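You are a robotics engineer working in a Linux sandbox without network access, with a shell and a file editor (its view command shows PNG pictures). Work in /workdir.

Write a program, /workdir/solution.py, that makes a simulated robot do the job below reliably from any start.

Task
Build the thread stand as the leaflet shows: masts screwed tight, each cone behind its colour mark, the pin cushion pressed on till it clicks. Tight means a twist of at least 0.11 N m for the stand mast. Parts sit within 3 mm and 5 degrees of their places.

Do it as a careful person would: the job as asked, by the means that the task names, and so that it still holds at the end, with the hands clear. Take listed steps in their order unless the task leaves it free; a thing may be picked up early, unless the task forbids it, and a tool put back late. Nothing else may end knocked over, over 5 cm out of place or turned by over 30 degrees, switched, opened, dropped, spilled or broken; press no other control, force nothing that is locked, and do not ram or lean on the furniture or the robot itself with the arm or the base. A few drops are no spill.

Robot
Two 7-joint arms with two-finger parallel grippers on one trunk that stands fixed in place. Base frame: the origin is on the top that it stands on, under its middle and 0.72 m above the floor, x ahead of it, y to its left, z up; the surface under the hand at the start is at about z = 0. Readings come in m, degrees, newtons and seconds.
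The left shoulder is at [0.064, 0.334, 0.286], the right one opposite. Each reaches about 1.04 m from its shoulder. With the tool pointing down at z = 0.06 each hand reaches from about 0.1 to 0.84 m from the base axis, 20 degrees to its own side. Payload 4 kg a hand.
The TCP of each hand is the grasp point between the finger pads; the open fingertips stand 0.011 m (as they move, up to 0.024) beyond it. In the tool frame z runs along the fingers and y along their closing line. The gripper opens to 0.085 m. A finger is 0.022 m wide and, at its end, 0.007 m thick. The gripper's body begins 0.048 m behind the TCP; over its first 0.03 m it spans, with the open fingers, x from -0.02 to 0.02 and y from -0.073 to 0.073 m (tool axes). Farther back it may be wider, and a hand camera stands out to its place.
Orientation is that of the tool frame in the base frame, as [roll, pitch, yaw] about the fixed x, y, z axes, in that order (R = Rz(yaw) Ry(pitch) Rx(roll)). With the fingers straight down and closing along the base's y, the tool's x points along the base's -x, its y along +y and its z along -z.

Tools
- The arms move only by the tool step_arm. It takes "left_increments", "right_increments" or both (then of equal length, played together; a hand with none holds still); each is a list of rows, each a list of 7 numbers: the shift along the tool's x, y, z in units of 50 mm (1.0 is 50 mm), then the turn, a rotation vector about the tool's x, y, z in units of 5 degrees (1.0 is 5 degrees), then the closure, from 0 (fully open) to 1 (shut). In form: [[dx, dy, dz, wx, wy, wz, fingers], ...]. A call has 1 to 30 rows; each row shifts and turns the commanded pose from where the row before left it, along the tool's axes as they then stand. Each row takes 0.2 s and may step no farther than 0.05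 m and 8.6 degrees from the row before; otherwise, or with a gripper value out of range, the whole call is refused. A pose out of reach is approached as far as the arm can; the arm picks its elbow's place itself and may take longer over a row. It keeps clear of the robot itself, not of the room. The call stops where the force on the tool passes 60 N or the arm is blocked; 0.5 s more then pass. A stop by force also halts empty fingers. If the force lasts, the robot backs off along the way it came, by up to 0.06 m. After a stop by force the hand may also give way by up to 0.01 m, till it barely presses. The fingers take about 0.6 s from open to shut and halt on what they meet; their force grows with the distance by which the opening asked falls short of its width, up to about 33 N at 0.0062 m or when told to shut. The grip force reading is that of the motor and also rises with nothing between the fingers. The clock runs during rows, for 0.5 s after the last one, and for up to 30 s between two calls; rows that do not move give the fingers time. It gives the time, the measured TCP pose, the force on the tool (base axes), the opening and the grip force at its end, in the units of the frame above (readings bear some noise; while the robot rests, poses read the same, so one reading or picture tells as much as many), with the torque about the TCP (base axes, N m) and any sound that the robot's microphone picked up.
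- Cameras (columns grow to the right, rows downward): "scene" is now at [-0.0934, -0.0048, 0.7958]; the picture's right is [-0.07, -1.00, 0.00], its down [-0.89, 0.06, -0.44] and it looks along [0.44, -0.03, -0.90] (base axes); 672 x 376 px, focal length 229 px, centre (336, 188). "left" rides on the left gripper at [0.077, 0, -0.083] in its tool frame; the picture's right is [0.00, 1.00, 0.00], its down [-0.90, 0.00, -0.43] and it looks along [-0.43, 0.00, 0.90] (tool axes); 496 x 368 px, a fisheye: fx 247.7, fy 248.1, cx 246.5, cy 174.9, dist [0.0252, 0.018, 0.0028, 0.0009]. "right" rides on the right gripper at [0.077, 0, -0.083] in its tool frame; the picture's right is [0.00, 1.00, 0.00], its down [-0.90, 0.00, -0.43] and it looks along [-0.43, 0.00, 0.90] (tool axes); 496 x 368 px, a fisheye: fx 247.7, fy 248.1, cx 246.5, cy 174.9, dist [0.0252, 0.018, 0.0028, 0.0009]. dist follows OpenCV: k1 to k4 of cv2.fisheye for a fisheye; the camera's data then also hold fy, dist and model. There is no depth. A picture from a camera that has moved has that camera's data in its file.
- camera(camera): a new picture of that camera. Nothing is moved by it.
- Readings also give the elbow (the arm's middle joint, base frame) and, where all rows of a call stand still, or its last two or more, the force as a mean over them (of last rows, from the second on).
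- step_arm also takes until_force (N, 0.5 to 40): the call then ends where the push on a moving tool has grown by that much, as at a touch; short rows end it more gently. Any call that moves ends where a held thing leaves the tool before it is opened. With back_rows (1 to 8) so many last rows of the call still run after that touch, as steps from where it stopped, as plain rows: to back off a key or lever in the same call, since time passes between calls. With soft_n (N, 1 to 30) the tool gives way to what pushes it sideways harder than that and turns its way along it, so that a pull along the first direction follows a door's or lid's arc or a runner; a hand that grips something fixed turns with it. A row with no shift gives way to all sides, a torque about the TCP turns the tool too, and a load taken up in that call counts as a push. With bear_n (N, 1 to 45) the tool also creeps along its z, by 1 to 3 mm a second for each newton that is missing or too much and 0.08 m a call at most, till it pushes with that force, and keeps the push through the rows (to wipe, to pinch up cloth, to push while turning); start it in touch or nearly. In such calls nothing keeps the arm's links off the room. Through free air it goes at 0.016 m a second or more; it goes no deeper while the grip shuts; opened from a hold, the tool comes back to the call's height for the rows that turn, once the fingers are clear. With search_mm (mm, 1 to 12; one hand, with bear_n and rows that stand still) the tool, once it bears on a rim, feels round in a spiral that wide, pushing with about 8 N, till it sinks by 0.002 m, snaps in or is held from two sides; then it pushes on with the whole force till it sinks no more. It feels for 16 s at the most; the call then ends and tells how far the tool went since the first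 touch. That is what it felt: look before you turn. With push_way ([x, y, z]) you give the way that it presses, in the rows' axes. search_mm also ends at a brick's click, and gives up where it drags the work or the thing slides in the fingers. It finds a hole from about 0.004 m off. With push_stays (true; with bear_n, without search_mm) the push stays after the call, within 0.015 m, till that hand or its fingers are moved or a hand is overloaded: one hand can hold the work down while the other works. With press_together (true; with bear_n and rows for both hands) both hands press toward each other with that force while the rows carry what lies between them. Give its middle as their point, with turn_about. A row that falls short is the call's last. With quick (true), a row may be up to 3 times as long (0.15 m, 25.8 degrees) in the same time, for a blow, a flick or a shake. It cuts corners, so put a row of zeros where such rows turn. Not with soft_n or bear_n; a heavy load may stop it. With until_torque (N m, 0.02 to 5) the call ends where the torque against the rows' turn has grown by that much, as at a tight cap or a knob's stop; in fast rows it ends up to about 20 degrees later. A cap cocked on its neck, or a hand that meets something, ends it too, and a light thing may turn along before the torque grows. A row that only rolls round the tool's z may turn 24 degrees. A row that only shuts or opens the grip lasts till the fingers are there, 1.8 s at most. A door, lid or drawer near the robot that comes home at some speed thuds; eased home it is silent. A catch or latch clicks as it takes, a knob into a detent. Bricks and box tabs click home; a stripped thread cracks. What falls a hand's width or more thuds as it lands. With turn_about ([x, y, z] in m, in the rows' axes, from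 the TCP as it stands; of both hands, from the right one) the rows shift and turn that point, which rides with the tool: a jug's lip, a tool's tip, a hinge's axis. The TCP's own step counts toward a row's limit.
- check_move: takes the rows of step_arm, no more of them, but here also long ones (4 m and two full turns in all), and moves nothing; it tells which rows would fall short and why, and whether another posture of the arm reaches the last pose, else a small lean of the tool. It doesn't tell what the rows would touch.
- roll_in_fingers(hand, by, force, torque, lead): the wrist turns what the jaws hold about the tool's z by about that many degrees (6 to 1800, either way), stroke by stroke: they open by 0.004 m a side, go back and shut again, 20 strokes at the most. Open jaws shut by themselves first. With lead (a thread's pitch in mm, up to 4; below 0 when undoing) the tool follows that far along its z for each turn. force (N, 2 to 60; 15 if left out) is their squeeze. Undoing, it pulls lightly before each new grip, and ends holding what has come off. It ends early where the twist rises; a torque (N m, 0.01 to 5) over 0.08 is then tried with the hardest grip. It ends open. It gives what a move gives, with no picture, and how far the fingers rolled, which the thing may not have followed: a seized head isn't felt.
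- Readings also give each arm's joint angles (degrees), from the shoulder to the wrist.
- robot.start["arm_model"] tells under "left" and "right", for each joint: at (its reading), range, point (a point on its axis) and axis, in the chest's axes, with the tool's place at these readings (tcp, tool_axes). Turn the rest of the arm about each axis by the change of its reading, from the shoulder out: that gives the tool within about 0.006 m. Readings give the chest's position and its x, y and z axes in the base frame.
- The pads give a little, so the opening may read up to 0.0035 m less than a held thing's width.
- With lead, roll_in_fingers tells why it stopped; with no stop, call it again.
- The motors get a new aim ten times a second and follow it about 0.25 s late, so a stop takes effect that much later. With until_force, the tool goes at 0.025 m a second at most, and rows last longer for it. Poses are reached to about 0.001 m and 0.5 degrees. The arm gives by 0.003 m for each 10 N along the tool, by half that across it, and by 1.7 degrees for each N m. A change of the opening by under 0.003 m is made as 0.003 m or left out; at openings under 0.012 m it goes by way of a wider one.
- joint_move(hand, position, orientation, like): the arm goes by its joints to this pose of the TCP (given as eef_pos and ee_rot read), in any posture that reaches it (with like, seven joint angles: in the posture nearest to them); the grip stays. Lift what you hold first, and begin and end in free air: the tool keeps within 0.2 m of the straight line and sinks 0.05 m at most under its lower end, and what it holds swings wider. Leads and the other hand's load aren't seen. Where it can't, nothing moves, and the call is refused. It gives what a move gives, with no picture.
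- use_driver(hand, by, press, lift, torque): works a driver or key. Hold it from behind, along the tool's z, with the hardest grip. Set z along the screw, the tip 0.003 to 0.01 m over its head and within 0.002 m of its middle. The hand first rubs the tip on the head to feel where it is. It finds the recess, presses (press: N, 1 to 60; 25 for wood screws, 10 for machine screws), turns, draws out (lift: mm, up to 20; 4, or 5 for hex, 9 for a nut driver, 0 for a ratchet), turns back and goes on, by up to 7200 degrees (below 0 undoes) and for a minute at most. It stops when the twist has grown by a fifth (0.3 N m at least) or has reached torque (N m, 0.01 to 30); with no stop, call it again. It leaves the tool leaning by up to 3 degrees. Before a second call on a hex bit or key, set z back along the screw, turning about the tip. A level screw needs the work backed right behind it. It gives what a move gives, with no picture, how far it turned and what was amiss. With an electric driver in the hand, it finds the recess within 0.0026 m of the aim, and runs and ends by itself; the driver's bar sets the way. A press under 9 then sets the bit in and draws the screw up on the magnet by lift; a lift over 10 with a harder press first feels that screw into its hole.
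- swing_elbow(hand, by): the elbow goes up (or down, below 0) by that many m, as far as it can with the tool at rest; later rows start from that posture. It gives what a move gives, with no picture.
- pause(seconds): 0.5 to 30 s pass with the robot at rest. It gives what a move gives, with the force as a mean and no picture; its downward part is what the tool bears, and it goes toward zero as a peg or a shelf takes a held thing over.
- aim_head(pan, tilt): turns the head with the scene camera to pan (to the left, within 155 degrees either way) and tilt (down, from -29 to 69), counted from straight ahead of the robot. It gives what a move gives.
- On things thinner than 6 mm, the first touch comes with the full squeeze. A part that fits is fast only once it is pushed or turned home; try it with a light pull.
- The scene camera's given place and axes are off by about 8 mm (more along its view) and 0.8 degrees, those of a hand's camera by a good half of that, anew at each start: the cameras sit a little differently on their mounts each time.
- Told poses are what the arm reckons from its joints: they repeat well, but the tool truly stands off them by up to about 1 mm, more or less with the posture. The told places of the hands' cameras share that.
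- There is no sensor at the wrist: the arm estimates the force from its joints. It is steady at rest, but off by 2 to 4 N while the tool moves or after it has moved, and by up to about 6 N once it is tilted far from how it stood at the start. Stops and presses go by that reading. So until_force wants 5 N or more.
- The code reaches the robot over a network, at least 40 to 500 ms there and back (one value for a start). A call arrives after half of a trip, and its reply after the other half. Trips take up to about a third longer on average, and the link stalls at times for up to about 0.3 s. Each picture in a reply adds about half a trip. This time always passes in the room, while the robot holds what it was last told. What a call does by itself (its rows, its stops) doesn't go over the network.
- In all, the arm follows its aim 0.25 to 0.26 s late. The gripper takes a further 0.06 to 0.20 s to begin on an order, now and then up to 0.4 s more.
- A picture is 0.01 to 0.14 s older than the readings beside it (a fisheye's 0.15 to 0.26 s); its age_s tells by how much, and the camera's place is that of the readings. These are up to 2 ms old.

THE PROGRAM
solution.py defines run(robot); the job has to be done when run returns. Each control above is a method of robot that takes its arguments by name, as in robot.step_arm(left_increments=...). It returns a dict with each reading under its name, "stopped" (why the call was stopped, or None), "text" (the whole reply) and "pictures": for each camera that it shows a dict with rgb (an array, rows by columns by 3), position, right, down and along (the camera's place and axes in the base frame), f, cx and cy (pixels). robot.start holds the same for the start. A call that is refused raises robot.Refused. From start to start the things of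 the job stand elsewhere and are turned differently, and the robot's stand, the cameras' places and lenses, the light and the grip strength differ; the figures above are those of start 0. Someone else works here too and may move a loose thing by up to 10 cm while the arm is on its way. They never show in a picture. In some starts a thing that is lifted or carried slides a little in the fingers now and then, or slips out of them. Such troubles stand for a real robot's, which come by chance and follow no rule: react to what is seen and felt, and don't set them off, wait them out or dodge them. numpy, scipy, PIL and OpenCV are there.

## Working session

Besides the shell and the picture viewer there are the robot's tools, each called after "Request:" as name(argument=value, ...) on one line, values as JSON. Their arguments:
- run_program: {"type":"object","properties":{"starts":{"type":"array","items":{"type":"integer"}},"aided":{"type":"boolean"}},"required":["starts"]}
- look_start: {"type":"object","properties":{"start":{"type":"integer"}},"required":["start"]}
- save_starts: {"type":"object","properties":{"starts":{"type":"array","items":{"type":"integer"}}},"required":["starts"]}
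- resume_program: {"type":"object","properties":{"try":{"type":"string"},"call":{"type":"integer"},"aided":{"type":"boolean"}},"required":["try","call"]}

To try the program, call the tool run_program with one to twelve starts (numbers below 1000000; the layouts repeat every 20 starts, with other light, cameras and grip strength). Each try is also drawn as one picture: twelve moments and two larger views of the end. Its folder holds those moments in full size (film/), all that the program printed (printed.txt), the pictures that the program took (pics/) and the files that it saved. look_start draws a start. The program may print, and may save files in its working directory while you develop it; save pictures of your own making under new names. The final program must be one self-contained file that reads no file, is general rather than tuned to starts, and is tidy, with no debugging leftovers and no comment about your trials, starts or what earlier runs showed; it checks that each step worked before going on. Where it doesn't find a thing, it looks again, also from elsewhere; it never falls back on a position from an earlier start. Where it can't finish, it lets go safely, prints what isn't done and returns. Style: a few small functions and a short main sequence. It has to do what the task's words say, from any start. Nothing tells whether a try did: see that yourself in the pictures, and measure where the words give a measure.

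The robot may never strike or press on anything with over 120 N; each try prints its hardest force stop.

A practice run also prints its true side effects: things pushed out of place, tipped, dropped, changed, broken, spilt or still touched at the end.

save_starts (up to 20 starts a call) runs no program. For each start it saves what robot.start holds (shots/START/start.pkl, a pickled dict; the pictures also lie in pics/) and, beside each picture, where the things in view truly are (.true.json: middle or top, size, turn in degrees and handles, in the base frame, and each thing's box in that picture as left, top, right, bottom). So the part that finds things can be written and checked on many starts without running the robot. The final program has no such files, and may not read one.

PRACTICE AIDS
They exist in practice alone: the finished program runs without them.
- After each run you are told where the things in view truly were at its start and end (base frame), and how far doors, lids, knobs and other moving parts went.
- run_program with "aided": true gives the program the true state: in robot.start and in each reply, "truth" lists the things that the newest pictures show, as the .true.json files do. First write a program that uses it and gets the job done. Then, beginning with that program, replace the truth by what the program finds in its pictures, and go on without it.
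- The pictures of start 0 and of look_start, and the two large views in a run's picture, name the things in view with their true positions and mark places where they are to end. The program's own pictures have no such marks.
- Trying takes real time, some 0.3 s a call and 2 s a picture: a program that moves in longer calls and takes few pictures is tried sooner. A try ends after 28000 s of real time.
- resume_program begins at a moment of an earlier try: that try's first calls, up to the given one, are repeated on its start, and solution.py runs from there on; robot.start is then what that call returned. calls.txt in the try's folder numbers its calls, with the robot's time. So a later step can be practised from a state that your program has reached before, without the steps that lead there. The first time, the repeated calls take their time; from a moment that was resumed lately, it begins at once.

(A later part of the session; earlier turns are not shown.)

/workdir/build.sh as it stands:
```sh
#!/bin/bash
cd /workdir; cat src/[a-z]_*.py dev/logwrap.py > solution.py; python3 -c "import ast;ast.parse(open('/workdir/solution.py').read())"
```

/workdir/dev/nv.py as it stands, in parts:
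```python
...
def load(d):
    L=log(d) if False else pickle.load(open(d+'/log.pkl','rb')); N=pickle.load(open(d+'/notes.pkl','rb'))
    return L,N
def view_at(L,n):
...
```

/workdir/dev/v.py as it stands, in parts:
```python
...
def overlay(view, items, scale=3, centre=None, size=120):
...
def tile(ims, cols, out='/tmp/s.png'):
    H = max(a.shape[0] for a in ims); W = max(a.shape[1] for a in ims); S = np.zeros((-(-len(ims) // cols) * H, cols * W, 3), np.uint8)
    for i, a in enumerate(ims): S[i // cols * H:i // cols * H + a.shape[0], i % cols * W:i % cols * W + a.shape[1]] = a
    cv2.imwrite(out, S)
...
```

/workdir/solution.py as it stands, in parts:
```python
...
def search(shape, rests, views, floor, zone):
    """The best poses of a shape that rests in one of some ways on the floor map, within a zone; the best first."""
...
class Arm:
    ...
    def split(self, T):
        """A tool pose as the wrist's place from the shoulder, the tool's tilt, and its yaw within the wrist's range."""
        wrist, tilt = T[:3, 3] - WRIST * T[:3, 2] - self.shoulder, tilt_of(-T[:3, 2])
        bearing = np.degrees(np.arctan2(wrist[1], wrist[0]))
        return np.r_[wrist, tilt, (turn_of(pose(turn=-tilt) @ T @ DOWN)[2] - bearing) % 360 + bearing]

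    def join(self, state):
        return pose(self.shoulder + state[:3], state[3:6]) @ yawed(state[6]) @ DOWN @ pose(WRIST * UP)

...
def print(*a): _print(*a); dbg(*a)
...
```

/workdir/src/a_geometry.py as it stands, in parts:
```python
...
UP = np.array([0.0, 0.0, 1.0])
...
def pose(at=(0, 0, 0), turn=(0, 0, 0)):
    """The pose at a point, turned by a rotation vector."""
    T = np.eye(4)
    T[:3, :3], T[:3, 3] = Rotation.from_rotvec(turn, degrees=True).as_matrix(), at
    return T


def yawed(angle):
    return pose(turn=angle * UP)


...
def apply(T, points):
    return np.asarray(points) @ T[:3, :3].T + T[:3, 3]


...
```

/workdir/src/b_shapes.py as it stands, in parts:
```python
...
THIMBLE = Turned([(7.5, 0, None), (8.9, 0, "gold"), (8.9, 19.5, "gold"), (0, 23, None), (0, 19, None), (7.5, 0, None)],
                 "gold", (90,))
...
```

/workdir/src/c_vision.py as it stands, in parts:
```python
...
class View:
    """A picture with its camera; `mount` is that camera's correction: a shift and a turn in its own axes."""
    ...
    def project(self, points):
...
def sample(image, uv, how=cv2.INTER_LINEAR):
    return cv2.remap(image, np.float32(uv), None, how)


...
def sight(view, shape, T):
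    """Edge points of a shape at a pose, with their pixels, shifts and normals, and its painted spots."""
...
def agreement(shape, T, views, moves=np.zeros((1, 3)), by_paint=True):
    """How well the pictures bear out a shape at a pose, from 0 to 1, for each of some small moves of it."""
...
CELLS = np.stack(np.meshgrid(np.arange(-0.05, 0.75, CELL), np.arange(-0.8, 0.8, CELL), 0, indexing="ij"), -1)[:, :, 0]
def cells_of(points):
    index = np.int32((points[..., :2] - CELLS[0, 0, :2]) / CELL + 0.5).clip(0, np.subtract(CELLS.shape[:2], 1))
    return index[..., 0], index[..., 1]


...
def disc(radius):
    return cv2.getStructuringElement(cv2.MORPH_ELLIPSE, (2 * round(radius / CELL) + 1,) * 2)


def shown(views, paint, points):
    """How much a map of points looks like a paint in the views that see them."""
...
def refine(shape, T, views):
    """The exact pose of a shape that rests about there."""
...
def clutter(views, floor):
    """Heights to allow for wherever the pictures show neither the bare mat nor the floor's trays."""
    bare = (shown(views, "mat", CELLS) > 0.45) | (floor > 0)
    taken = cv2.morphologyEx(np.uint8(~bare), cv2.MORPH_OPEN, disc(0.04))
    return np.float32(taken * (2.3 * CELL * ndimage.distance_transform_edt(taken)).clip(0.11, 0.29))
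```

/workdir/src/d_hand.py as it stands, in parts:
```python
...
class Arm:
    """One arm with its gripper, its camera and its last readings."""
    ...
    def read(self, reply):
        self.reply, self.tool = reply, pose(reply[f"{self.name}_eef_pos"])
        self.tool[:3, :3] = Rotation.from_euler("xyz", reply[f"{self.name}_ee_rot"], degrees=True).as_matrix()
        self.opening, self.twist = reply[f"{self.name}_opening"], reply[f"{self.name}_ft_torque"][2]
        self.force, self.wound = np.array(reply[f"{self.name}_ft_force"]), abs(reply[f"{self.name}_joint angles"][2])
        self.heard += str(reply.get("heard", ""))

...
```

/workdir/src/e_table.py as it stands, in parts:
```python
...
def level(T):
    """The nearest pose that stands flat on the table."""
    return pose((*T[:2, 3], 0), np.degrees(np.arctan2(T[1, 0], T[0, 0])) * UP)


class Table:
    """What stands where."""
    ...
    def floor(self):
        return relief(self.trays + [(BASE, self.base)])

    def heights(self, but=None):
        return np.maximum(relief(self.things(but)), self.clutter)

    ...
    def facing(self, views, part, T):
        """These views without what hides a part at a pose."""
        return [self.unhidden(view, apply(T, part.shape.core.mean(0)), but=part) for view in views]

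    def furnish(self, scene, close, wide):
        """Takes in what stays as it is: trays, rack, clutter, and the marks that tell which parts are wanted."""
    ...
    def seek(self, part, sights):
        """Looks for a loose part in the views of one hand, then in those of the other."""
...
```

Request:
run_program(starts=[0,4,10,17], aided=true)

```text
start 0: the program ran to its end; ended at 1946 s after 764 calls; force stops 0; side effects: none; picture: runs/013_start0/film.png
truly, at the start (base frame, m): thread stand base middle [0.275, -0.197, 0.018], turned -177.0 degrees; spindle middle [0.22, 0.245, 0.038], turned 90.0 degrees; cone holder middle [0.198, 0.189, 0.024], turned 165.0 degrees; twist cone middle [0.355, -0.49, 0.041], turned 90.0 degrees; spindle middle [0.29, 0.245, 0.038], turned 90.0 degrees; cone holder middle [0.292, 0.144, 0.024], turned -9.0 degrees; twist cone middle [0.425, -0.41, 0.041], turned 162.0 degrees; spindle middle [0.36, 0.245, 0.038], turned 90.0 degrees; cone holder middle [0.363, 0.172, 0.024], turned 90.0 degrees; twist cone middle [0.435, -0.49, 0.041], turned 90.0 degrees; spindle middle [0.43, 0.245, 0.038], turned 90.0 degrees; cone holder middle [0.466, 0.186, 0.024], turned -131.0 degrees; twist cone middle [0.355, -0.415, 0.041], turned 90.0 degrees; thread guide bar middle [0.325, 0.087, 0.019], turned 0.0 degrees; thimble middle [0.225, -0.487, 0.02], turned 14.0 degrees; stand mast middle [0.435, -0.345, 0.077], turned 90.0 degrees
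truly, at the end (base frame, m): thread stand base middle [0.275, -0.197, 0.018], turned -177.0 degrees; spindle middle [0.22, 0.245, 0.038], turned 90.0 degrees; cone holder middle [0.198, 0.189, 0.024], turned 165.0 degrees; twist cone middle [0.355, -0.49, 0.041], turned 90.0 degrees; spindle middle [0.29, 0.245, 0.038], turned 90.0 degrees; cone holder middle [0.292, 0.144, 0.024], turned -9.0 degrees; twist cone middle [0.425, -0.41, 0.041], turned 162.0 degrees; spindle middle [0.36, 0.245, 0.038], turned 90.0 degrees; cone holder middle [0.363, 0.172, 0.024], turned 90.0 degrees; twist cone middle [0.435, -0.49, 0.041], turned 90.0 degrees; spindle middle [0.43, 0.245, 0.038], turned 90.0 degrees; cone holder middle [0.466, 0.186, 0.024], turned -131.0 degrees; twist cone middle [0.355, -0.415, 0.041], turned 90.0 degrees; thread guide bar middle [0.325, 0.087, 0.019], turned 0.0 degrees; thimble middle [0.225, -0.487, 0.02], turned 14.0 degrees; stand mast middle [0.158, -0.263, 0.094], turned -137.0 degrees
Trouble: the left hand has no free way
Trouble: the left hand has no free way
Trouble: the left hand has no free way
Trouble: the left hand has no free way
Trouble: the left hand has no free way
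Trouble: the left hand has no free way
Trouble: the left hand has no free way
Trouble: the left hand has no free way
Trouble: the left hand has no free way
Trouble: the left hand has no free way
Trouble: the left hand has no free way
Trouble: the left hand has no free way
Trouble: the left hand has no free way
Trouble: the left hand has no free way
Not done: mast, spindle, spindle, spindle, spindle, cone holder, cone holder, cone holder, cone holder, thimble, pin cushion, blue cone, red cone, cream cone, green cone, guide bar

start 4: the program ran to its end; ended at 3126 s after 1195 calls; force stops 0; side effects: none; picture: runs/013_start4/film.png
truly, at the start (base frame, m): thread stand base middle [0.188, -0.035, 0.018], turned -83.0 degrees; spindle middle [0.17, 0.345, 0.038], turned 90.0 degrees; cone holder middle [0.19, 0.281, 0.024], turned -171.0 degrees; twist cone middle [0.305, -0.39, 0.041], turned 90.0 degrees; spindle middle [0.24, 0.345, 0.038], turned 90.0 degrees; cone holder middle [0.438, 0.351, 0.021], turned 86.0 degrees; twist cone middle [0.385, -0.315, 0.041], turned 90.0 degrees; spindle middle [0.31, 0.345, 0.038], turned 90.0 degrees; cone holder middle [0.283, 0.277, 0.024], turned 3.0 degrees; twist cone middle [0.385, -0.39, 0.041], turned 90.0 degrees; spindle middle [0.38, 0.345, 0.038], turned 90.0 degrees; cone holder middle [0.41, 0.255, 0.024], turned 32.0 degrees; twist cone middle [0.305, -0.315, 0.041], turned 90.0 degrees; thread guide bar middle [0.275, 0.187, 0.019], turned 0.0 degrees; thimble middle [0.17, -0.363, 0.02], turned 125.0 degrees; stand mast middle [0.385, -0.245, 0.077], turned 90.0 degrees
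truly, at the end (base frame, m): thread stand base middle [0.189, -0.035, 0.018], turned -83.0 degrees; cone holder middle [0.174, 0.073, 0.036], turned 6.0 degrees; twist cone middle [0.174, 0.073, 0.058], turned -117.0 degrees; cone holder middle [0.2, -0.141, 0.036], turned -145.0 degrees; twist cone middle [0.184, 0.002, 0.058], turned -103.0 degrees; cone holder middle [0.184, 0.002, 0.036], turned -19.0 degrees; twist cone middle [0.193, -0.069, 0.058], turned 178.0 degrees; cone holder middle [0.193, -0.069, 0.036], turned -142.0 degrees; twist cone middle [0.2, -0.14, 0.058], turned -144.0 degrees; thread guide bar middle [0.249, -0.028, 0.148], turned -83.0 degrees; thimble middle [0.14, -0.113, 0.032], turned 112.0 degrees; stand mast middle [0.262, -0.147, 0.089], turned 127.0 degrees; stand mast middle [0.234, 0.092, 0.089], turned 67.0 degrees; pin cushion middle [0.122, 0.03, 0.035], turned 39.0 degrees; pressing cloth middle [0.244, 0.551, 0.024], its own corners [[0.234, 0.53, 0.017], [0.17, 0.655, 0.011], [0.207, 0.638, 0.03], [0.382, 0.448, 0.001]], 28% lying open; beige shorts middle [0.266, -0.624, 0.038], its own corners (two of the hem, then the upper outer ends) [[0.276, -0.578, 0.005], [0.146, -0.587, 0.005], [0.148, -0.692, 0.01], [0.296, -0.717, 0.006]], the middle of its top edge [0.19, -0.644, 0.005], 18% lying open
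Trouble: the pin cushion does not click
Trouble: the pin cushion does not click
Trouble: the pin cushion does not click
Trouble: the pin cushion does not click
Trouble: the pin cushion does not click
Trouble: the pin cushion does not click
Trouble: the pin cushion does not click
Trouble: the pin cushion does not click
Trouble: the pin cushion does not click
Trouble: the pin cushion does not click
Trouble: the blue cone is not where it was
The thread stand is built.

start 10: the program ran to its end; ended at 2485 s after 1055 calls; force stops 0; side effects: none; picture: runs/013_start10/film.png
truly, at the start (base frame, m): thread stand base middle [0.282, 0.029, 0.018], turned -11.0 degrees; spindle middle [0.22, 0.395, 0.038], turned 90.0 degrees; cone holder middle [0.162, 0.407, 0.021], turned -35.0 degrees; twist cone middle [0.355, -0.34, 0.041], turned 90.0 degrees; spindle middle [0.29, 0.395, 0.038], turned 90.0 degrees; cone holder middle [0.252, 0.3, 0.024], turned 113.0 degrees; twist cone middle [0.449, -0.262, 0.041], turned -142.0 degrees; spindle middle [0.36, 0.395, 0.038], turned 90.0 degrees; cone holder middle [0.357, 0.296, 0.024], turned -53.0 degrees; twist cone middle [0.435, -0.34, 0.041], turned 90.0 degrees; spindle middle [0.43, 0.395, 0.038], turned 90.0 degrees; cone holder middle [0.458, 0.351, 0.024], turned -88.0 degrees; twist cone middle [0.355, -0.265, 0.041], turned 90.0 degrees; thread guide bar middle [0.325, 0.237, 0.019], turned 0.0 degrees; thimble middle [0.373, -0.4, 0.009], turned -10.0 degrees; stand mast middle [0.435, -0.195, 0.077], turned 90.0 degrees
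truly, at the end (base frame, m): thread stand base middle [0.282, 0.029, 0.018], turned -11.0 degrees; spindle middle [0.176, 0.049, 0.036], turned -11.0 degrees; cone holder middle [0.388, 0.008, 0.036], turned -112.0 degrees; twist cone middle [0.355, -0.34, 0.041], turned 90.0 degrees; spindle middle [0.247, 0.036, 0.036], turned 39.0 degrees; cone holder middle [0.247, 0.036, 0.036], turned 91.0 degrees; twist cone middle [0.449, -0.262, 0.041], turned -142.0 degrees; spindle middle [0.317, 0.022, 0.036], turned 57.0 degrees; cone holder middle [0.176, 0.048, 0.036], turned -163.0 degrees; twist cone middle [0.435, -0.34, 0.041], turned 90.0 degrees; spindle middle [0.388, 0.009, 0.036], turned -13.0 degrees; cone holder middle [0.317, 0.023, 0.036], turned -55.0 degrees; twist cone middle [0.355, -0.265, 0.041], turned 90.0 degrees; thread guide bar middle [0.325, 0.237, 0.019], turned 0.0 degrees; thimble middle [0.373, -0.4, 0.009], turned -10.0 degrees; stand mast middle [0.175, 0.111, 0.089], turned 149.0 degrees
Trouble: the mast does not get tight
Trouble: the cone holder is not where it was
Trouble: the left arm was stopped: stopped in row 11 (left hand): the held thing left the tool; the commanded pose is now the measured one
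Trouble: no hand can take the thimble to its seat
Trouble: no hand can take the thimble to its seat
Trouble: no hand can take the thimble to its seat
Trouble: no hand can take the thimble to its seat
Trouble: no hand can take the thimble to its seat
Trouble: no hand can take the thimble to its seat
Trouble: no hand can take the thimble to its seat
Trouble: no hand can take the thimble to its seat
Trouble: no hand can take the thimble to its seat
Trouble: no hand can take the thimble to its seat
Trouble: no hand can take the thimble to its seat
Not done: thimble, pin cushion, blue cone, red cone, cream cone, green cone, guide bar

start 17: the program ran to its end; ended at 1479 s after 708 calls; force stops 0; side effects: none; picture: runs/013_start17/film.png
truly, at the start (base frame, m): thread stand base middle [0.253, 0.02, 0.018], turned 37.0 degrees; spindle middle [0.22, 0.395, 0.038], turned 90.0 degrees; cone holder middle [0.164, 0.301, 0.022], turned -47.0 degrees; twist cone middle [0.355, -0.34, 0.041], turned 90.0 degrees; spindle middle [0.29, 0.395, 0.038], turned 90.0 degrees; cone holder middle [0.283, 0.296, 0.024], turned -31.0 degrees; twist cone middle [0.435, -0.265, 0.041], turned 90.0 degrees; spindle middle [0.36, 0.395, 0.038], turned 90.0 degrees; cone holder middle [0.363, 0.322, 0.024], turned 90.0 degrees; twist cone middle [0.435, -0.34, 0.041], turned 90.0 degrees; spindle middle [0.43, 0.395, 0.038], turned 90.0 degrees; cone holder middle [0.456, 0.335, 0.024], turned -16.0 degrees; twist cone middle [0.355, -0.265, 0.041], turned 90.0 degrees; thread guide bar middle [0.325, 0.237, 0.019], turned 0.0 degrees; thimble middle [0.293, -0.355, 0.02], turned -42.0 degrees; stand mast middle [0.435, -0.195, 0.077], turned 90.0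 degrees
truly, at the end (base frame, m): thread stand base middle [0.253, 0.02, 0.018], turned 37.0 degrees; spindle middle [0.22, 0.395, 0.038], turned 90.0 degrees; cone holder middle [0.164, 0.301, 0.022], turned -47.0 degrees; twist cone middle [0.355, -0.34, 0.041], turned 90.0 degrees; spindle middle [0.29, 0.395, 0.038], turned 90.0 degrees; cone holder middle [0.283, 0.296, 0.024], turned -31.0 degrees; twist cone middle [0.435, -0.265, 0.041], turned 90.0 degrees; spindle middle [0.36, 0.395, 0.038], turned 90.0 degrees; cone holder middle [0.363, 0.322, 0.024], turned 90.0 degrees; twist cone middle [0.435, -0.34, 0.041], turned 90.0 degrees; spindle middle [0.43, 0.395, 0.038], turned 90.0 degrees; cone holder middle [0.456, 0.335, 0.024], turned -16.0 degrees; twist cone middle [0.355, -0.265, 0.041], turned 90.0 degrees; thread guide bar middle [0.325, 0.237, 0.019], turned 0.0 degrees; thimble middle [0.293, -0.355, 0.02], turned -42.0 degrees; stand mast middle [0.121, -0.004, 0.094], turned 107.0 degrees
Trouble: the right hand has no free way
Trouble: the right hand has no free way
Trouble: the right hand has no free way
Trouble: the right hand has no free way
Trouble: the right hand has no free way
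Trouble: the right hand has no free way
Trouble: the right hand has no free way
Trouble: the right hand has no free way
Trouble: the right hand has no free way
Trouble: the right hand has no free way
Trouble: the right hand has no free way
Trouble: the right hand has no free way
Trouble: the right hand has no free way
Trouble: the right hand has no free way
Not done: mast, mast, spindle, spindle, spindle, spindle, cone holder, cone holder, cone holder, cone holder, thimble, pin cushion, blue cone, red cone, cream cone, green cone, guide bar
```

```bash
cd /workdir; ls -l --time-style=full-iso runs/013_*/dev.txt runs/013_*/solution.py | awk '{print $7,$9}' | cut -c1-8,19-; cat > dev/sum.py <<'E'
"""one line per part"""
import sys,re
for d in sys.argv[1:]:
    print('#####',d); line=''
    for l in open('/workdir/runs/'+d+'/dev.txt'):
        l=l.rstrip(); w=l.split()
        if l.startswith('   #') or not w or w[0] in('option','align','base','still'): continue
        l=re.sub(r'\s+',' ',l).replace('[ ','[').replace(' ]',']').replace('. ',' ').replace('.]',']')
        if w[0]=='==': print(line); line=l[3:]+':'; name=l[3:].strip()
        elif w[0]=='stroke': line+=' %d'%round(100*float(w[2]))
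        elif w[0]=='sharpen': line+=' S'+l.split(name)[1].split(']')[0]+']'
        elif w[0] in('insert','groped'): line+=' '+w[0][0].upper()+re.search(r'short (\S+)',l).group(1)
        elif w[0]=='check': line+=' C'+l.split(name)[1].split(']')[0]+']'
        elif w[0]=='screw': line+=' screw %s %s %.1f'%(w[1],w[2],float(w[3]))
        elif w[0]=='press': line+=' P%.1f/%s'%(float(w[1])*1e3,l.split(']')[0].split()[-1])+('!' if 'snap' in l else '')
        elif w[0]=='found' and line=='' : print(' '.join(l.split('[')[0].split()[1:]),end='; ')
        else: line+='\n  '+l if line else ''; print(l[:60]) if not line else None
    print(line)
E
python3 dev/sum.py 013_start4 013_start10 | uniq | cut -c1-330
```

```text
11:28:38 runs/013_start0/dev.txt
11:05:01 runs/013_start0/solution.py
11:39:32 runs/013_start10/dev.txt
11:05:02 runs/013_start10/solution.py
11:24:22 runs/013_start17/dev.txt
11:05:02 runs/013_start17/solution.py
11:52:53 runs/013_start4/dev.txt
11:05:02 runs/013_start4/solution.py
##### 013_start4
calibrated left 0.69 [0.0035 0.0026 -0.0079 0.2208 0.1477 0.
calibrated right 0.7 [-0.0012 0.0012 -0.0012 0.3763 -0.0971 
guide bar 0.62; cone holder 0.56; cone holder 0.53; cone holder 0.51; cone holder 0.45; blue cone 0.55; red cone 0.48; cream cone 0.49; green cone 0.5; pin cushion 0.59; mast 0.44; mast 0.42; thimble 0.59; 
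mast: S 0.62 [0 -0.3 -0.2] I-0.0 C 0.57 [-0.8 0 -0.7] screw right 120 1.7 C 0.49 [0.8 -0.8 -1.6] 4 6 10 1 2 9 3 -3 8 11 -9 22 25 C 0.61 [-0.9 0.1 -2.2]
mast: S 0.55 [-0.5 0.4 -0.2] I0.7 C 0.59 [-0.6 -0.8 -1.2] screw right 120 1.7 C 0.47 [0.4 -0.7 -1.3] 4 -13 -4 11 -1 3 3 3 -8 -5 14 4 51 38 C 0.58 [-0.7 0.2 -2.1]
spindle: S 0.25 [0.2 -0.3 0] I0.3 C 0.45 [-0.6 -0.5 0.2]
spindle: S 0.59 [-0.3 -0.1 -0] I0.4 C 0.66 [-0.1 -0.5 0.1]
spindle: S 0.66 [-0.4 -0.3 -0] I-0.3 C 0.62 [0.3 -0.1 -0.6]
spindle: S 0.67 [0.3 -0.2 -0] I12.6 I12.1 G-0.6 C 0.48 [-0.4 -0.2 0.1]
cone holder: S 0.71 [-0.6 -0.9 0.3] I-0.1 C 0.53 [-1.4 0.5 -0.2]
cone holder: S 0.71 [0.1 0.1 0.1] I0.2 C 0.57 [0.3 -1.9 0.6]
cone holder: S 0.71 [0.3 -0 0.2] I0.7 C 0.51 [-0.4 0.2 0.6]
cone holder: S 0.62 [0.3 0.5 0.6] I-0.2 C 0.55 [-0.3 -0.9 -0.1]
thimble: S 0.7 [0.9 1.1 0] I0.2 C 0.7 [0.5 -0.3 -0.3]
pin cushion: S 0.7 [0.1 0.9 -0.1] I0.9 C 0.76 [-0.5 0 1.4] P74.3/0.8 P74.3/0.9 P74.1/0.7 P74.1/0.1 P74.1/0.5 P74.1/1.3 P74.1/0.7 P74.1/1.2 C 0.73 [-0.1 -0.3 1.9]
  Trouble: the pin cushion does not click
pin cushion: P73.9/0.7 P73.9/0.9 P73.9/1.4 P73.9/0.4 P73.9/0.5 P73.9/0.7 P73.9/2.6 P73.9/1.3 C 0.7 [-0.3 0.2 1]
  Trouble: the pin cushion does not click
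pin cushion: P74.3/0.6 P74.3/1.2 P74.3/0.4 P74.1/0.9 P74.1/1.8 P74.1/1.3 P74.1/1.8 P74.1/1.5 C 0.71 [-0.2 0.5 1.9]
  Trouble: the pin cushion does not click
pin cushion: P74.0/2 P74.0/1.5 P74.0/1.7 P73.9/1.8 P73.9/1 P73.9/1.5 P73.9/0.8 P73.9/0.6 C 0.7 [0.2 0.2 1.4]
  Trouble: the pin cushion does not click
pin cushion: P74.2/1.6 P74.2/2.1 P74.2/2.1 P74.2/1.1 P74.2/2.2 P73.9/1.3 P73.9/0.5 P73.9/1.9 C 0.71 [0.4 -0.4 1.7]
  Trouble: the pin cushion does not click
pin cushion: P74.3/2.7 P74.0/2.2 P74.0/2.1 P74.0/1.8 P74.0/0.5 P74.0/1.7 P74.0/0.8 P74.0/0.9 C 0.73 [0.1 -0.5 1.5]
  Trouble: the pin cushion does not click
pin cushion: P74.1/2.4 P74.1/1.5 P74.1/1 P74.1/2.2 P74.1/1.6 P74.1/2.3 P74.2/1.7 P74.1/1.5 C 0.7 [-0.5 -0.3 1.5]
  Trouble: the pin cushion does not click
pin cushion: P74.1/2 P74.1/2.2 P74.1/2.4 P74.1/0.9 P74.1/2.2 P74.1/2.1 P74.1/1.3 P74.1/2.8 C 0.71 [-0.4 0.4 1.2]
  Trouble: the pin cushion does not click
pin cushion: P74.2/3.3 P74.2/3.1 P74.2/1.5 P74.1/2.1 P74.1/1.4 P74.1/1.3 P74.1/1.9 P74.1/2.1 C 0.71 [-0.4 0.3 1.8]
  Trouble: the pin cushion does not click
pin cushion: P74.1/2.7 P74.1/2 P74.1/1.5 P74.0/2.3 P74.0/2.7 P73.9/0.9 P73.9/1.7 P73.9/2.6 C 0.71 [-0.3 0.4 1.4]
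  Trouble: the pin cushion does not click
pin cushion: P74.2/2.3 P74.2/1.2 P74.2/2.1 P74.3/1.5 P74.3/2.9 P74.3/2.5 P73.6/1.1! C 0.71 [-0.1 0.1 0.5]
blue cone: S 0.05 [6.2 2.4 0]
  Trouble: the blue cone is not where it was
  found blue cone 0.58 [0.2192 -0.3519 0.0097] [0 0 0]
blue cone: S 0.73 [-1.8 1.1 -0.5] I0.7 C 0.66 [1.1 -0.5 -2]
red cone: S 0.67 [-1.1 1.5 -0.4] I0.5 C 0.69 [1.1 -1.7 -2.1]
cream cone: S 0.51 [-1.5 -0.6 -0.2] I0.9 C 0.57 [-0.4 -1.4 -3.2]
green cone: S 0.67 [-1.8 -0 -0.4] I0.6 C 0.67 [0.3 -0.9 -2.1]
guide bar: S 0.68 [0.2 0.3 0.2] I-0.3 C 0.73 [0.5 0.2 -0.3]
  The thread stand is built.
##### 013_start10
calibrated left 0.74 [0.0013 -0.0015 0.0101 0.161 -0.3507 0.
calibrated right 0.64 [0.0015 -0.0037 -0.0071 -0.0019 0.5214
guide bar 0.59; cone holder 0.6; cone holder 0.58; cone holder 0.58; cone holder 0.53; blue cone 0.59; red cone 0.57; cream cone 0.45; green cone 0.55; pin cushion 0.29; mast 0.53; mast 0.49; thimble 0.27; 
mast: S 0.58 [-0.6 -0.2 -0.1] I0.1 C 0.63 [0.2 -1.1 -2.8] screw right 120 1.9 C 0.61 [0.7 0.1 -0] -11 -2 -2 6 -1 4 2 6 3 -4 -1 11 14 3 4 13 12 10 9 10 17 10 9
  Trouble: the mast does not get tight
  found thimble 0.32 [0.3772 0.199 0.0142] [-82 2 0]
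mast: screw right 120 1.9 C 0.59 [0.3 0.4 -2.7] 12 18 11 15 10 20 10 14 19 31 20 13 12 15 8 21 11 13 19 15 C 0.59 [-0.4 0 -0.8]
mast: S 0.58 [-0.6 -0.4 -0.2] I-0.1 C 0.62 [-0.5 -0.4 -1.5] screw right 120 1.6 C 0.55 [0.5 -0.6 -0.1] 15 3 17 1 5 7 11 1 11 3 4 25 25 C 0.6 [-0.5 0.2 -1.5]
spindle: S 0.53 [-0.7 -0.9 -0] I-0.2 C 0.51 [0 -0.3 -0.1]
spindle: S 0.67 [-0.6 -0.5 -0.1] I-0.4 C 0.66 [0.3 0.1 -0.1]
spindle: S 0.65 [-0.4 -0.7 -0] I0.1 C 0.57 [0.4 -0.3 0.2]
spindle: S 0.58 [-0.6 -0.8 -0] I0.5 C 0.62 [0.2 -0.3 -0.3]
cone holder: S 0.7 [0.1 -0 0.3] I0.6 C 0.45 [0.8 -1.4 0.5]
cone holder: S 0.69 [-0.1 0.1 0.3] I0.5 C 0.5 [1.5 -0.3 0.5]
cone holder: S 0.08 [-2.3 -7.3 -0]
  Trouble: the cone holder is not where it was
  found cone holder 0.52 [0.4086 0.3291 0.0082] [0 0 0]
cone holder: S 0.69 [-0.2 0 0.2] I0.5 C 0.52 [0.2 0.2 0.8]
cone holder: S 0.64 [0.9 -0 0.4]
  Trouble: the left arm was stopped: stopped in row 11 (left hand): the held thing left the tool; the commanded pose is now the measured one
  found cone holder 0.56 [0.2468 0.3048 0.0083] [0 -0 0]
cone holder: S 0.7 [-0.1 0.1 0.2] I-0.1 C 0.49 [0.3 -1.5 0.2]
thimble:
  Trouble: no hand can take the thimble to its seat
thimble:
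  Trouble: no hand can take the thimble to its seat
thimble:
  Trouble: no hand can take the thimble to its seat
thimble:
  Trouble: no hand can take the thimble to its seat
thimble:
  Trouble: no hand can take the thimble to its seat
thimble:
  Trouble: no hand can take the thimble to its seat
thimble:
  Trouble: no hand can take the thimble to its seat
thimble:
  Trouble: no hand can take the thimble to its seat
thimble:
  Trouble: no hand can take the thimble to its seat
thimble:
  Trouble: no hand can take the thimble to its seat
thimble:
  Trouble: no hand can take the thimble to its seat
  Not done: thimble, pin cushion, blue cone, red cone, cream cone, green cone, guide bar
```

```bash
cd /workdir; awk '/screw right/{c++} c==1' runs/013_start10/dev.txt | grep -B2 'stroke' | grep -v '^--' | sed -n '34,51p' | cut -c1-190 | sed 's/step_arm right//; s/{.*//'; echo; awk '/screw right/{c++} c==3' runs/013_start10/dev.txt | grep -B2 'stroke' | grep -v '^--' | tail -6 | sed 's/step_arm right//; s/{.*//'; grep -h 'still' runs/013_start4/dev.txt | tail -34 | awk '{printf "%s %s %s; ", $(NF-2),$(NF-1),$NF}'; echo; grep -h 'still' runs/013_start10/dev.txt | head -60 | awk '{printf "%s %s %s; ", $(NF-2),$(NF-1),$NF}'
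```

```text
   #104  t=294.2 [0.1748, 0.1099, 0.1407] [179.9, 0.2, 19.6] F[0.9, 1.4, -0.2] T[-0.18, -0.03, 0.18] o=0.022 g=26.0 j=[46, 39, -47, 98, 32, 58, -84] 
   #105  t=295.6 [0.1748, 0.1099, 0.1407] [179.9, 0.2, 19.6] F[0.2, 1.6, -0.4] T[-0.21, -0.03, 0.07] o=0.0308 g=0.0 j=[46, 39, -47, 98, 32, 58, -84] 
   stroke 1440 0.11
   #107  t=305.1 [0.1745, 0.1098, 0.1404] [-179.9, -0.1, 19.5] F[0.5, -1.3, -0.2] T[0.06, -0.07, 0.12] o=0.022 g=26.9 j=[46, 39, -47, 98, 33, 58, -85] 
   #108  t=306.1 [0.1746, 0.1099, 0.1404] [-179.9, -0.1, 19.4] F[0.2, -0.3, -0.4] T[0.07, -0.06, -0.02] o=0.0308 g=0.1 j=[46, 39, -47, 98, 33, 58, -85] 
   stroke 1560 0.14
   #110  t=315.9 [0.1742, 0.1098, 0.1404] [179.8, 0.0, 19.2] F[0.0, -0.4, 0.1] T[0.02, -0.02, -0.01] o=0.022 g=27.1 j=[46, 39, -46, 98, 33, 58, -85] 
   #111  t=317.8 [0.1742, 0.1103, 0.1408] [179.8, 0.1, 19.2] F[2.6, 0.1, 1.0] T[-0.06, 0.35, -0.04] o=0.0308 g=0.0 j=[46, 39, -46, 98, 33, 58, -85] 
   stroke 1680 0.03
   #113  t=327.5 [0.1749, 0.1102, 0.1406] [-180.0, -0.2, 19.2] F[0.4, -1.7, 0.1] T[0.11, 0.09, -0.12] o=0.022 g=26.5 j=[46, 39, -47, 98, 33, 58, -86] 
   #114  t=328.5 [0.1749, 0.1102, 0.1406] [-180.0, -0.2, 19.2] F[0.5, -0.6, 0.5] T[0.06, 0.1, -0.16] o=0.0308 g=0.3 j=[46, 39, -47, 98, 33, 58, -86] 
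   stroke 1800 0.04
   #116  t=337.8 [0.1739, 0.1097, 0.1405] [179.8, -0.1, 19.1] F[0.0, -1.8, 0.9] T[-0.17, -0.08, 0.07] o=0.022 g=27.1 j=[46, 39, -47, 98, 33, 58, -86] 
   #117  t=338.8 [0.1744, 0.1104, 0.1412] [179.8, -0.1, 19.0] F[-0.6, -0.8, 0.6] T[0.1, -0.21, -0.06] o=0.0308 g=0.2 j=[46, 39, -47, 98, 33, 58, -86] 
   stroke 1920 0.13
   #119  t=348.0 [0.1751, 0.1102, 0.1407] [179.9, 0.1, 19.5] F[3.0, 1.1, -0.5] T[-0.16, 0.02, 0.07] o=0.022 g=26.8 j=[45, 40, -48, 98, 34, 58, -86] 
   #120  t=349.1 [0.1747, 0.1102, 0.1408] [179.9, 0.1, 19.0] F[-0.2, -0.4, 0.3] T[0.06, -0.04, -0.05] o=0.0308 g=0.1 j=[46, 40, -48, 98, 34, 58, -86] 
   stroke 2040 0.12

   #313  t=909.1 [0.4105, 0.0651, 0.1405] [179.9, -0.2, -10.8] F[2.6, -1.8, -0.5] T[0.02, 0.08, 0.33] o=0.022 g=27.1 j=[38, 40, -18, 83, 14, 59, -70] 
   #314  t=910.3 [0.4103, 0.0656, 0.1404] [179.8, -0.2, -10.8] F[1.1, 0.2, 0.1] T[0.05, 0.03, 0.08] o=0.0308 g=0.1 j=[38, 40, -18, 83, 14, 59, -70] 
   stroke 1440 0.25
   #316  t=919.4 [0.4108, 0.065, 0.1407] [180.0, 0.0, -10.8] F[1.5, -3.1, 1.6] T[0.04, -0.09, 0.2] o=0.022 g=27.1 j=[38, 40, -18, 83, 14, 59, -70] 
   #317  t=920.4 [0.4103, 0.0664, 0.1407] [180.0, 0.0, -10.8] F[0.4, -0.3, 0.4] T[0.1, -0.06, -0.05] o=0.0308 g=0.0 j=[38, 40, -18, 83, 14, 59, -70] 
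   stroke 1560 0.25
mast True 0.58; mast True 0.59; holder True 0.61; holder True 0.6; holder True 0.61; holder True 0.61; thimble True 0.76; cushion True 0.82; cone False 0.74; cone False 0.65; cone False 0.68; cone False 0.73; bar False 0.81; mast True 0.62; mast True 0.58; holder True 0.62; holder True 0.6; holder True 0.6; holder True 0.61; thimble True 0.76; cushion True 0.82; cone False 0.7; cone False 0.73; cone False 0.71; bar False 0.82; mast True 0.52; mast True 0.48; thimble True 0.77; cushion True 0.8; cone True 0.73; cone True 0.77; cone True 0.67; cone True 0.76; bar True 0.78; 
spindle False 0.51; spindle False 0.67; spindle False 0.57; spindle False 0.41; bar False 0.76; mast True 0.57; mast False 0.62; spindle False 0.53; spindle False 0.63; spindle False 0.53; spindle False 0.41; holder False 0.7; holder False 0.68; holder False 0.72; holder False 0.72; thimble False 0.02; cushion False 0.71; cone False 0.81; cone False 0.76; cone False 0.61; cone False 0.77; bar False 0.8; mast True 0.6; mast True 0.56; spindle True 0.58; spindle True 0.5; holder True 0.54; holder True 0.56; holder False 0.72; thimble False 0.39; cushion False 0.68; cone False 0.79; cone False 0.75; cone False 0.63; cone False 0.74; bar False 0.81; mast True 0.63; mast True 0.57; spindle True 0.56; holder True 0.53; holder True 0.57; holder True 0.55; thimble False 0.43; cushion False 0.7; cone False 0.81; cone False 0.77; cone False 0.62; cone False 0.77; bar False 0.81; mast True 0.6; mast True 0.54; holder True 0.55; holder True 0.59; holder True 0.61; holder True 0.57; thimble False 0.4; cushion False 0.65; cone False 0.79; cone False 0.75; cone False 0.64; 
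```

```bash
cd /workdir/dev; export OMP_NUM_THREADS=1; python3 - <<'E'
from nv import *
L,N=load('/workdir/runs/013_start10')
n=[n for n in N if n['arm']=='right'][0]; ims=[]
for i,(name,k,r) in enumerate(L[:50]):
    if name=='camera' and k['camera']=='right' and i>34:
        v=view_at(L,dict(n,i=i)); ims.append(overlay(v,[],5,np.array([0.373,-0.4,0.009]),40))
for i,(name,k,r) in enumerate(L[:50]):
    if name=='camera' and k['camera']=='right' and i>34:
        v=view_at(L,dict(n,i=i)); ims.append(overlay(v,[],1,np.array([0.3,-0.28,0.009]),200))
tile(ims,6)
print([t for t in L[48][2]['truth'] if t['name']=='thimble'], [t for t in L[0][2]['truth'] if t['name']=='thimble'])
E
grep -m14 found ../runs/013_start10/dev.txt | grep -E 'thimble|cushion'
```

```text
[{'name': 'thimble', 'centre': [0.373, -0.4, 0.009], 'size': [0.018, 0.018, 0.023], 'yaw': -10.0, 'tilt': 90, 'foot_top_z': [-0.004, 0.022]}] [{'name': 'thimble', 'centre': [0.373, -0.4, 0.009], 'size': [0.018, 0.018, 0.023], 'yaw': -10.0, 'tilt': 90, 'foot_top_z': [-0.004, 0.022]}]
found pin cushion 0.29 [ 0.2507 -0.2233  0.0083] [0. 0. 0.]
found thimble 0.27 [ 0.4403 -0.1831  0.0173] [-17. -88.   0.]
found thimble 0.32 [0.3772 0.199  0.0142] [-82.   2.   0.]
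```

View /tmp/s.png

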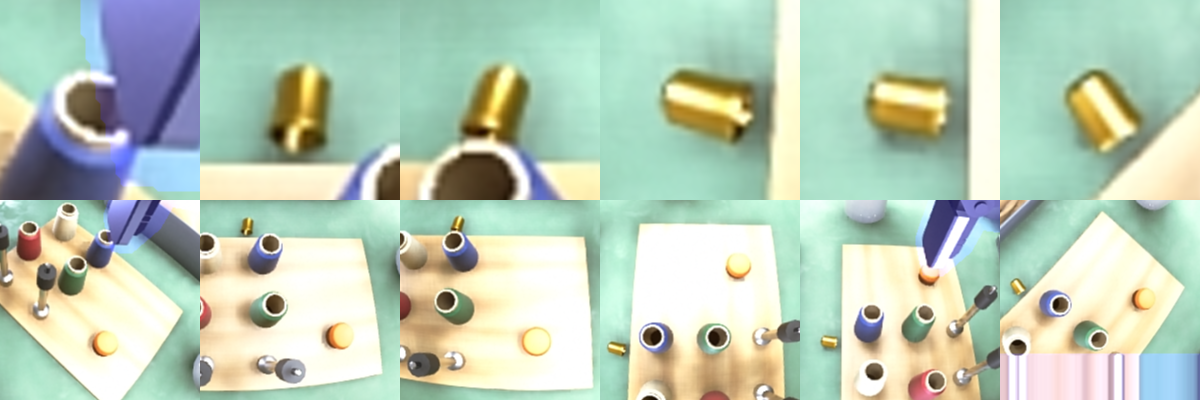

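```bash
cd /workdir; grep -n -m1 'stroke 240' runs/013_start10/dev.txt; grep -B1 -m1 'stroke 240' runs/013_start10/dev.txt | cut -c1-60; sed -n '76,80p' runs/013_start10/calls.txt; cat > solution.py <<'E'
def run(robot):
    def go(rows, **k): return robot.step_arm(right_increments=rows, **k)
    def roll(deg, n, c): return [[0, 0, 0, 0, 0, deg / n / 5, c]] * n
    o = 1 - 0.030 / 0.085
    r = robot.start; y0 = r['right_ee_rot'][2]
    for k, thr in enumerate([0.12, 0.15, 0.12, 0.15, 0.2, 0.12, 0.15, 0.15, 0.15, 0.15, 0.15, 0.15, 0.15, 0.15, 0.15, 0.15,0.2, 0.2, 0.25, 0.25, 0.3, 0.3, 0.4]):
        back = y0 + 120 - r['right_ee_rot'][2]
        go(roll(-back, 15, o) + roll(0, 2, o))
        a = go(roll(0, 1, 1))
        b = go(roll(120, 20, 1), until_torque=thr)
        r = go(roll(0, 1, o))
        print(k, thr, 'turned', round(a['right_ee_rot'][2] - b['right_ee_rot'][2]), a['right_ft_torque'][2], b['right_ft_torque'][2], r['right_ft_torque'][2], (b['stopped'] or '')[:18])
E
```

```text
111:   stroke 240 -0.02
   #75 step_arm right t=188.8 [0.1748, 0.1098, 0.1407] [179.
   stroke 240 -0.02
76 192.8 s step_arm
77 197.8 s step_arm
78 198.8 s step_arm
79 202.9 s step_arm
80 208.9 s step_arm
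```

Request:
resume_program(try="013_start10", call=75)

```text
start 10: the program ran to its end; ended at 415 s after 92 calls; force stops 0; side effects: none; picture: runs/014_start10/film.png
truly, at the start (base frame, m): thread stand base middle [0.282, 0.029, 0.018], turned -11.0 degrees; spindle middle [0.22, 0.395, 0.038], turned 90.0 degrees; cone holder middle [0.162, 0.407, 0.021], turned -35.0 degrees; twist cone middle [0.355, -0.34, 0.041], turned 90.0 degrees; spindle middle [0.29, 0.395, 0.038], turned 90.0 degrees; cone holder middle [0.252, 0.3, 0.024], turned 113.0 degrees; twist cone middle [0.449, -0.262, 0.041], turned -142.0 degrees; spindle middle [0.36, 0.395, 0.038], turned 90.0 degrees; cone holder middle [0.357, 0.296, 0.024], turned -53.0 degrees; twist cone middle [0.435, -0.34, 0.041], turned 90.0 degrees; spindle middle [0.43, 0.395, 0.038], turned 90.0 degrees; cone holder middle [0.458, 0.351, 0.024], turned -88.0 degrees; twist cone middle [0.355, -0.265, 0.041], turned 90.0 degrees; thread guide bar middle [0.325, 0.237, 0.019], turned 0.0 degrees; thimble middle [0.373, -0.4, 0.009], turned -10.0 degrees; stand mast middle [0.435, -0.195, 0.077], turned 90.0 degrees
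truly, at the end (base frame, m): thread stand base middle [0.282, 0.029, 0.018], turned -11.0 degrees; spindle middle [0.22, 0.395, 0.038], turned 90.0 degrees; cone holder middle [0.162, 0.407, 0.021], turned -35.0 degrees; twist cone middle [0.355, -0.34, 0.041], turned 90.0 degrees; spindle middle [0.29, 0.395, 0.038], turned 90.0 degrees; cone holder middle [0.252, 0.3, 0.024], turned 113.0 degrees; twist cone middle [0.449, -0.262, 0.041], turned -142.0 degrees; spindle middle [0.36, 0.395, 0.038], turned 90.0 degrees; cone holder middle [0.357, 0.296, 0.024], turned -53.0 degrees; twist cone middle [0.435, -0.34, 0.041], turned 90.0 degrees; spindle middle [0.43, 0.395, 0.038], turned 90.0 degrees; cone holder middle [0.458, 0.351, 0.024], turned -88.0 degrees; twist cone middle [0.355, -0.265, 0.041], turned 90.0 degrees; thread guide bar middle [0.325, 0.237, 0.019], turned 0.0 degrees; thimble middle [0.373, -0.4, 0.009], turned -10.0 degrees; stand mast middle [0.175, 0.11, 0.089], turned 149.0 degrees
0 0.12 turned 39 -0.06 0.02 0.04 stopped in row 8 (
1 0.15 turned 33 -0.07 0.01 0.01 stopped in row 6 (
2 0.12 turned 120 0.01 -0.01 -0.01 
3 0.15 turned 120 0.06 -0.13 -0.12 
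4 0.2 turned 99 -0.06 0.03 0.06 stopped in row 17 
5 0.12 turned 120 0.09 0.07 0.08 
6 0.15 turned 120 0.01 -0.08 -0.06 
7 0.15 turned 120 -0.02 0.04 -0.02 
8 0.15 turned 72 -0.03 0.08 0.08 stopped in row 14 
9 0.15 turned 105 -0.02 0.01 0.02 stopped in row 19 
10 0.15 turned 13 -0.07 -0.04 -0.02 stopped in row 4 (
11 0.15 turned 120 -0.01 -0.03 0.0 
12 0.15 turned 41 -0.05 0.07 0.02 stopped in row 9 (
13 0.15 turned 61 -0.05 0.02 0.1 stopped in row 12 
14 0.15 turned 12 -0.01 -0.18 -0.04 stopped in row 3 (
15 0.15 turned 8 -0.04 -0.14 -0.02 stopped in row 3 (
16 0.2 turned 2 -0.06 -0.2 -0.04 stopped in row 2 (
17 0.2 turned 2 -0.03 -0.18 -0.03 stopped in row 2 (
18 0.25 turned 6 -0.1 -0.11 -0.02 stopped in row 3 (
19 0.25 turned 11 -0.01 -0.09 0.02 stopped in row 3 (
20 0.3 turned 5 -0.01 -0.14 0.08 stopped in row 3 (
21 0.3 turned 41 -0.03 -0.17 0.0 stopped in row 9 (
22 0.4 turned 119 0.03 0.17 0.01
```

```bash
cd /workdir; ./build.sh; cd dev; export OMP_NUM_THREADS=1; cat > rs.py <<'E'
"""rebuild the first survey from a log"""
from nv import *
import re
class Rb:
    def __init__(s,L): s.start=L[0][2]
def first(d):
    L,N=load('/workdir/runs/'+d); txt=open('/workdir/runs/'+d+'/dev.txt').read()
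    M={h:np.array([float(x) for x in re.search(r'calibrated %s \S+ \[([^\]]*)\]'%h,txt).group(1).split()]) for h in('left','right')}
    V={'left':[],'right':[],'scene':[]}
    for i,(n,k,r) in enumerate(L):
        if n=='camera':
            h=k['camera']
            if h=='scene':
                p=dict(r['pictures'][h]); p['rgb']=cv2.imdecode(p['rgb'],1); V[h].append(View(p,np.zeros(6)))
            elif len(V[h])<10: V[h].append(view_at(L,dict(i=i,mount=M[h])))
        if len(V['right'])==10: break
    arms=[Arm(Rb(L),h) for h in('left','right')]; t=Table(arms)
    b=[x for x in L[0][2]['truth'] if x['name']=='thread stand base'][0] if 'truth' in L[0][2] else None
    t.base=[n['base'] for n in N if n['base'] is not None][0]; t.base=level(t.base)
    return L,N,V,t,arms,M
E
cat > t11.py <<'E'
from rs import *
L,N,V,t,arms,M=first('013_start10'); close=[V[h][:4] for h in('left','right')]; wide=[V[h][4:] for h in('left','right')]
t.furnish(V['scene'][0],close,wide)
for p in sorted(t.parts,key=lambda p:-p.shape.radius):
    if p.T is None and p.shape is not THIMBLE: t.seek(p,wide)
pickle.dump([p.T for p in t.parts],open('/tmp/pt.pkl','wb'))
fl=t.floor(); zone=cv2.dilate(t.heights(),disc(0.005))==0; c=np.array([0.373,-0.4,0.009])
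votes=shown(wide[1],'gold',CELLS+(fl+0.009)[...,None]*UP); print('votes at truth',votes[cells_of(c)],'max',(votes*zone).max(), zone[cells_of(c)], fl[cells_of(c)],t.clutter[cells_of(c)])
for yaw in(-100,80):
    T=pose(c)@yawed(yaw)@pose(turn=(0,90,0))@pose(-0.0115*UP); T=refine(THIMBLE,T,wide[1]); print(yaw,apply(T,0.0115*UP)*1e3,T[:3,2],agreement(THIMBLE,T,wide[1]),agreement(THIMBLE,T,wide[1],by_paint=False),agreement(THIMBLE,T,t.facing(wide[1],t.parts[10],T),by_paint=False))
for v in wide[1][1:]:
    _,_,_,_,sp,_=sight(v,THIMBLE,T); print(np.median(sample(v.colour,v.project(sp)[None])[0],0),sample(v.colour,v.project(sp)[None])[0].std(0))
cv2.imwrite('/tmp/s.png',np.uint8(np.dstack([t.clutter.clip(0,.3)*800,t.heights().clip(0,.15)*1600,fl*9000]))[::-1,::-1].repeat(2,0).repeat(2,1))
E
python3 t11.py
```

```text
found guide bar 0.59 [0.32 0.24 0.02] [0. 0. 0.]
found cone holder 0.6 [0.36 0.3  0.01] [0. 0. 0.]
found cone holder 0.58 [0.25 0.3  0.01] [0. 0. 0.]
found cone holder 0.58 [0.46 0.35 0.01] [0. 0. 0.]
found cone holder 0.53 [0.16 0.41 0.01] [ -0. -14.   0.]
found blue cone 0.59 [ 0.36 -0.34  0.01] [ 0. -0.  0.]
found red cone 0.57 [ 0.45 -0.26  0.01] [0. 0. 0.]
found cream cone 0.45 [ 0.44 -0.34  0.01] [ 0. -0.  0.]
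found green cone 0.55 [ 0.36 -0.26  0.01] [ 0. -0.  0.]
found pin cushion 0.29 [ 0.25 -0.22  0.01] [0. 0. 0.]
found mast 0.53 [ 0.44 -0.19  0.01] [ 0. -0.  0.]
found mast 0.49 [ 0.36 -0.19  0.01] [ 0. -0.  0.]
votes at truth 0.47334343 max 0.50569963 True 0.0 0.0
-100 [ 373.65 -397.46   10.38] [-0.14 -0.99 -0.03] [0.21] [0.3] [0.34]
80 [ 373.8  -397.75    8.09] [ 0.21  0.98 -0.04] [0.22] [0.34] [0.35]
[-0.45  0.16 -0.8 ] [0.37 0.13 0.28]
[-0.46  0.12 -0.71] [0.33 0.14 0.25]
[-0.34  0.06 -0.57] [0.25 0.09 0.23]
[-0.26  0.06 -0.59] [0.24 0.09 0.23]
[-0.22  0.03 -0.52] [0.24 0.1  0.24]
```

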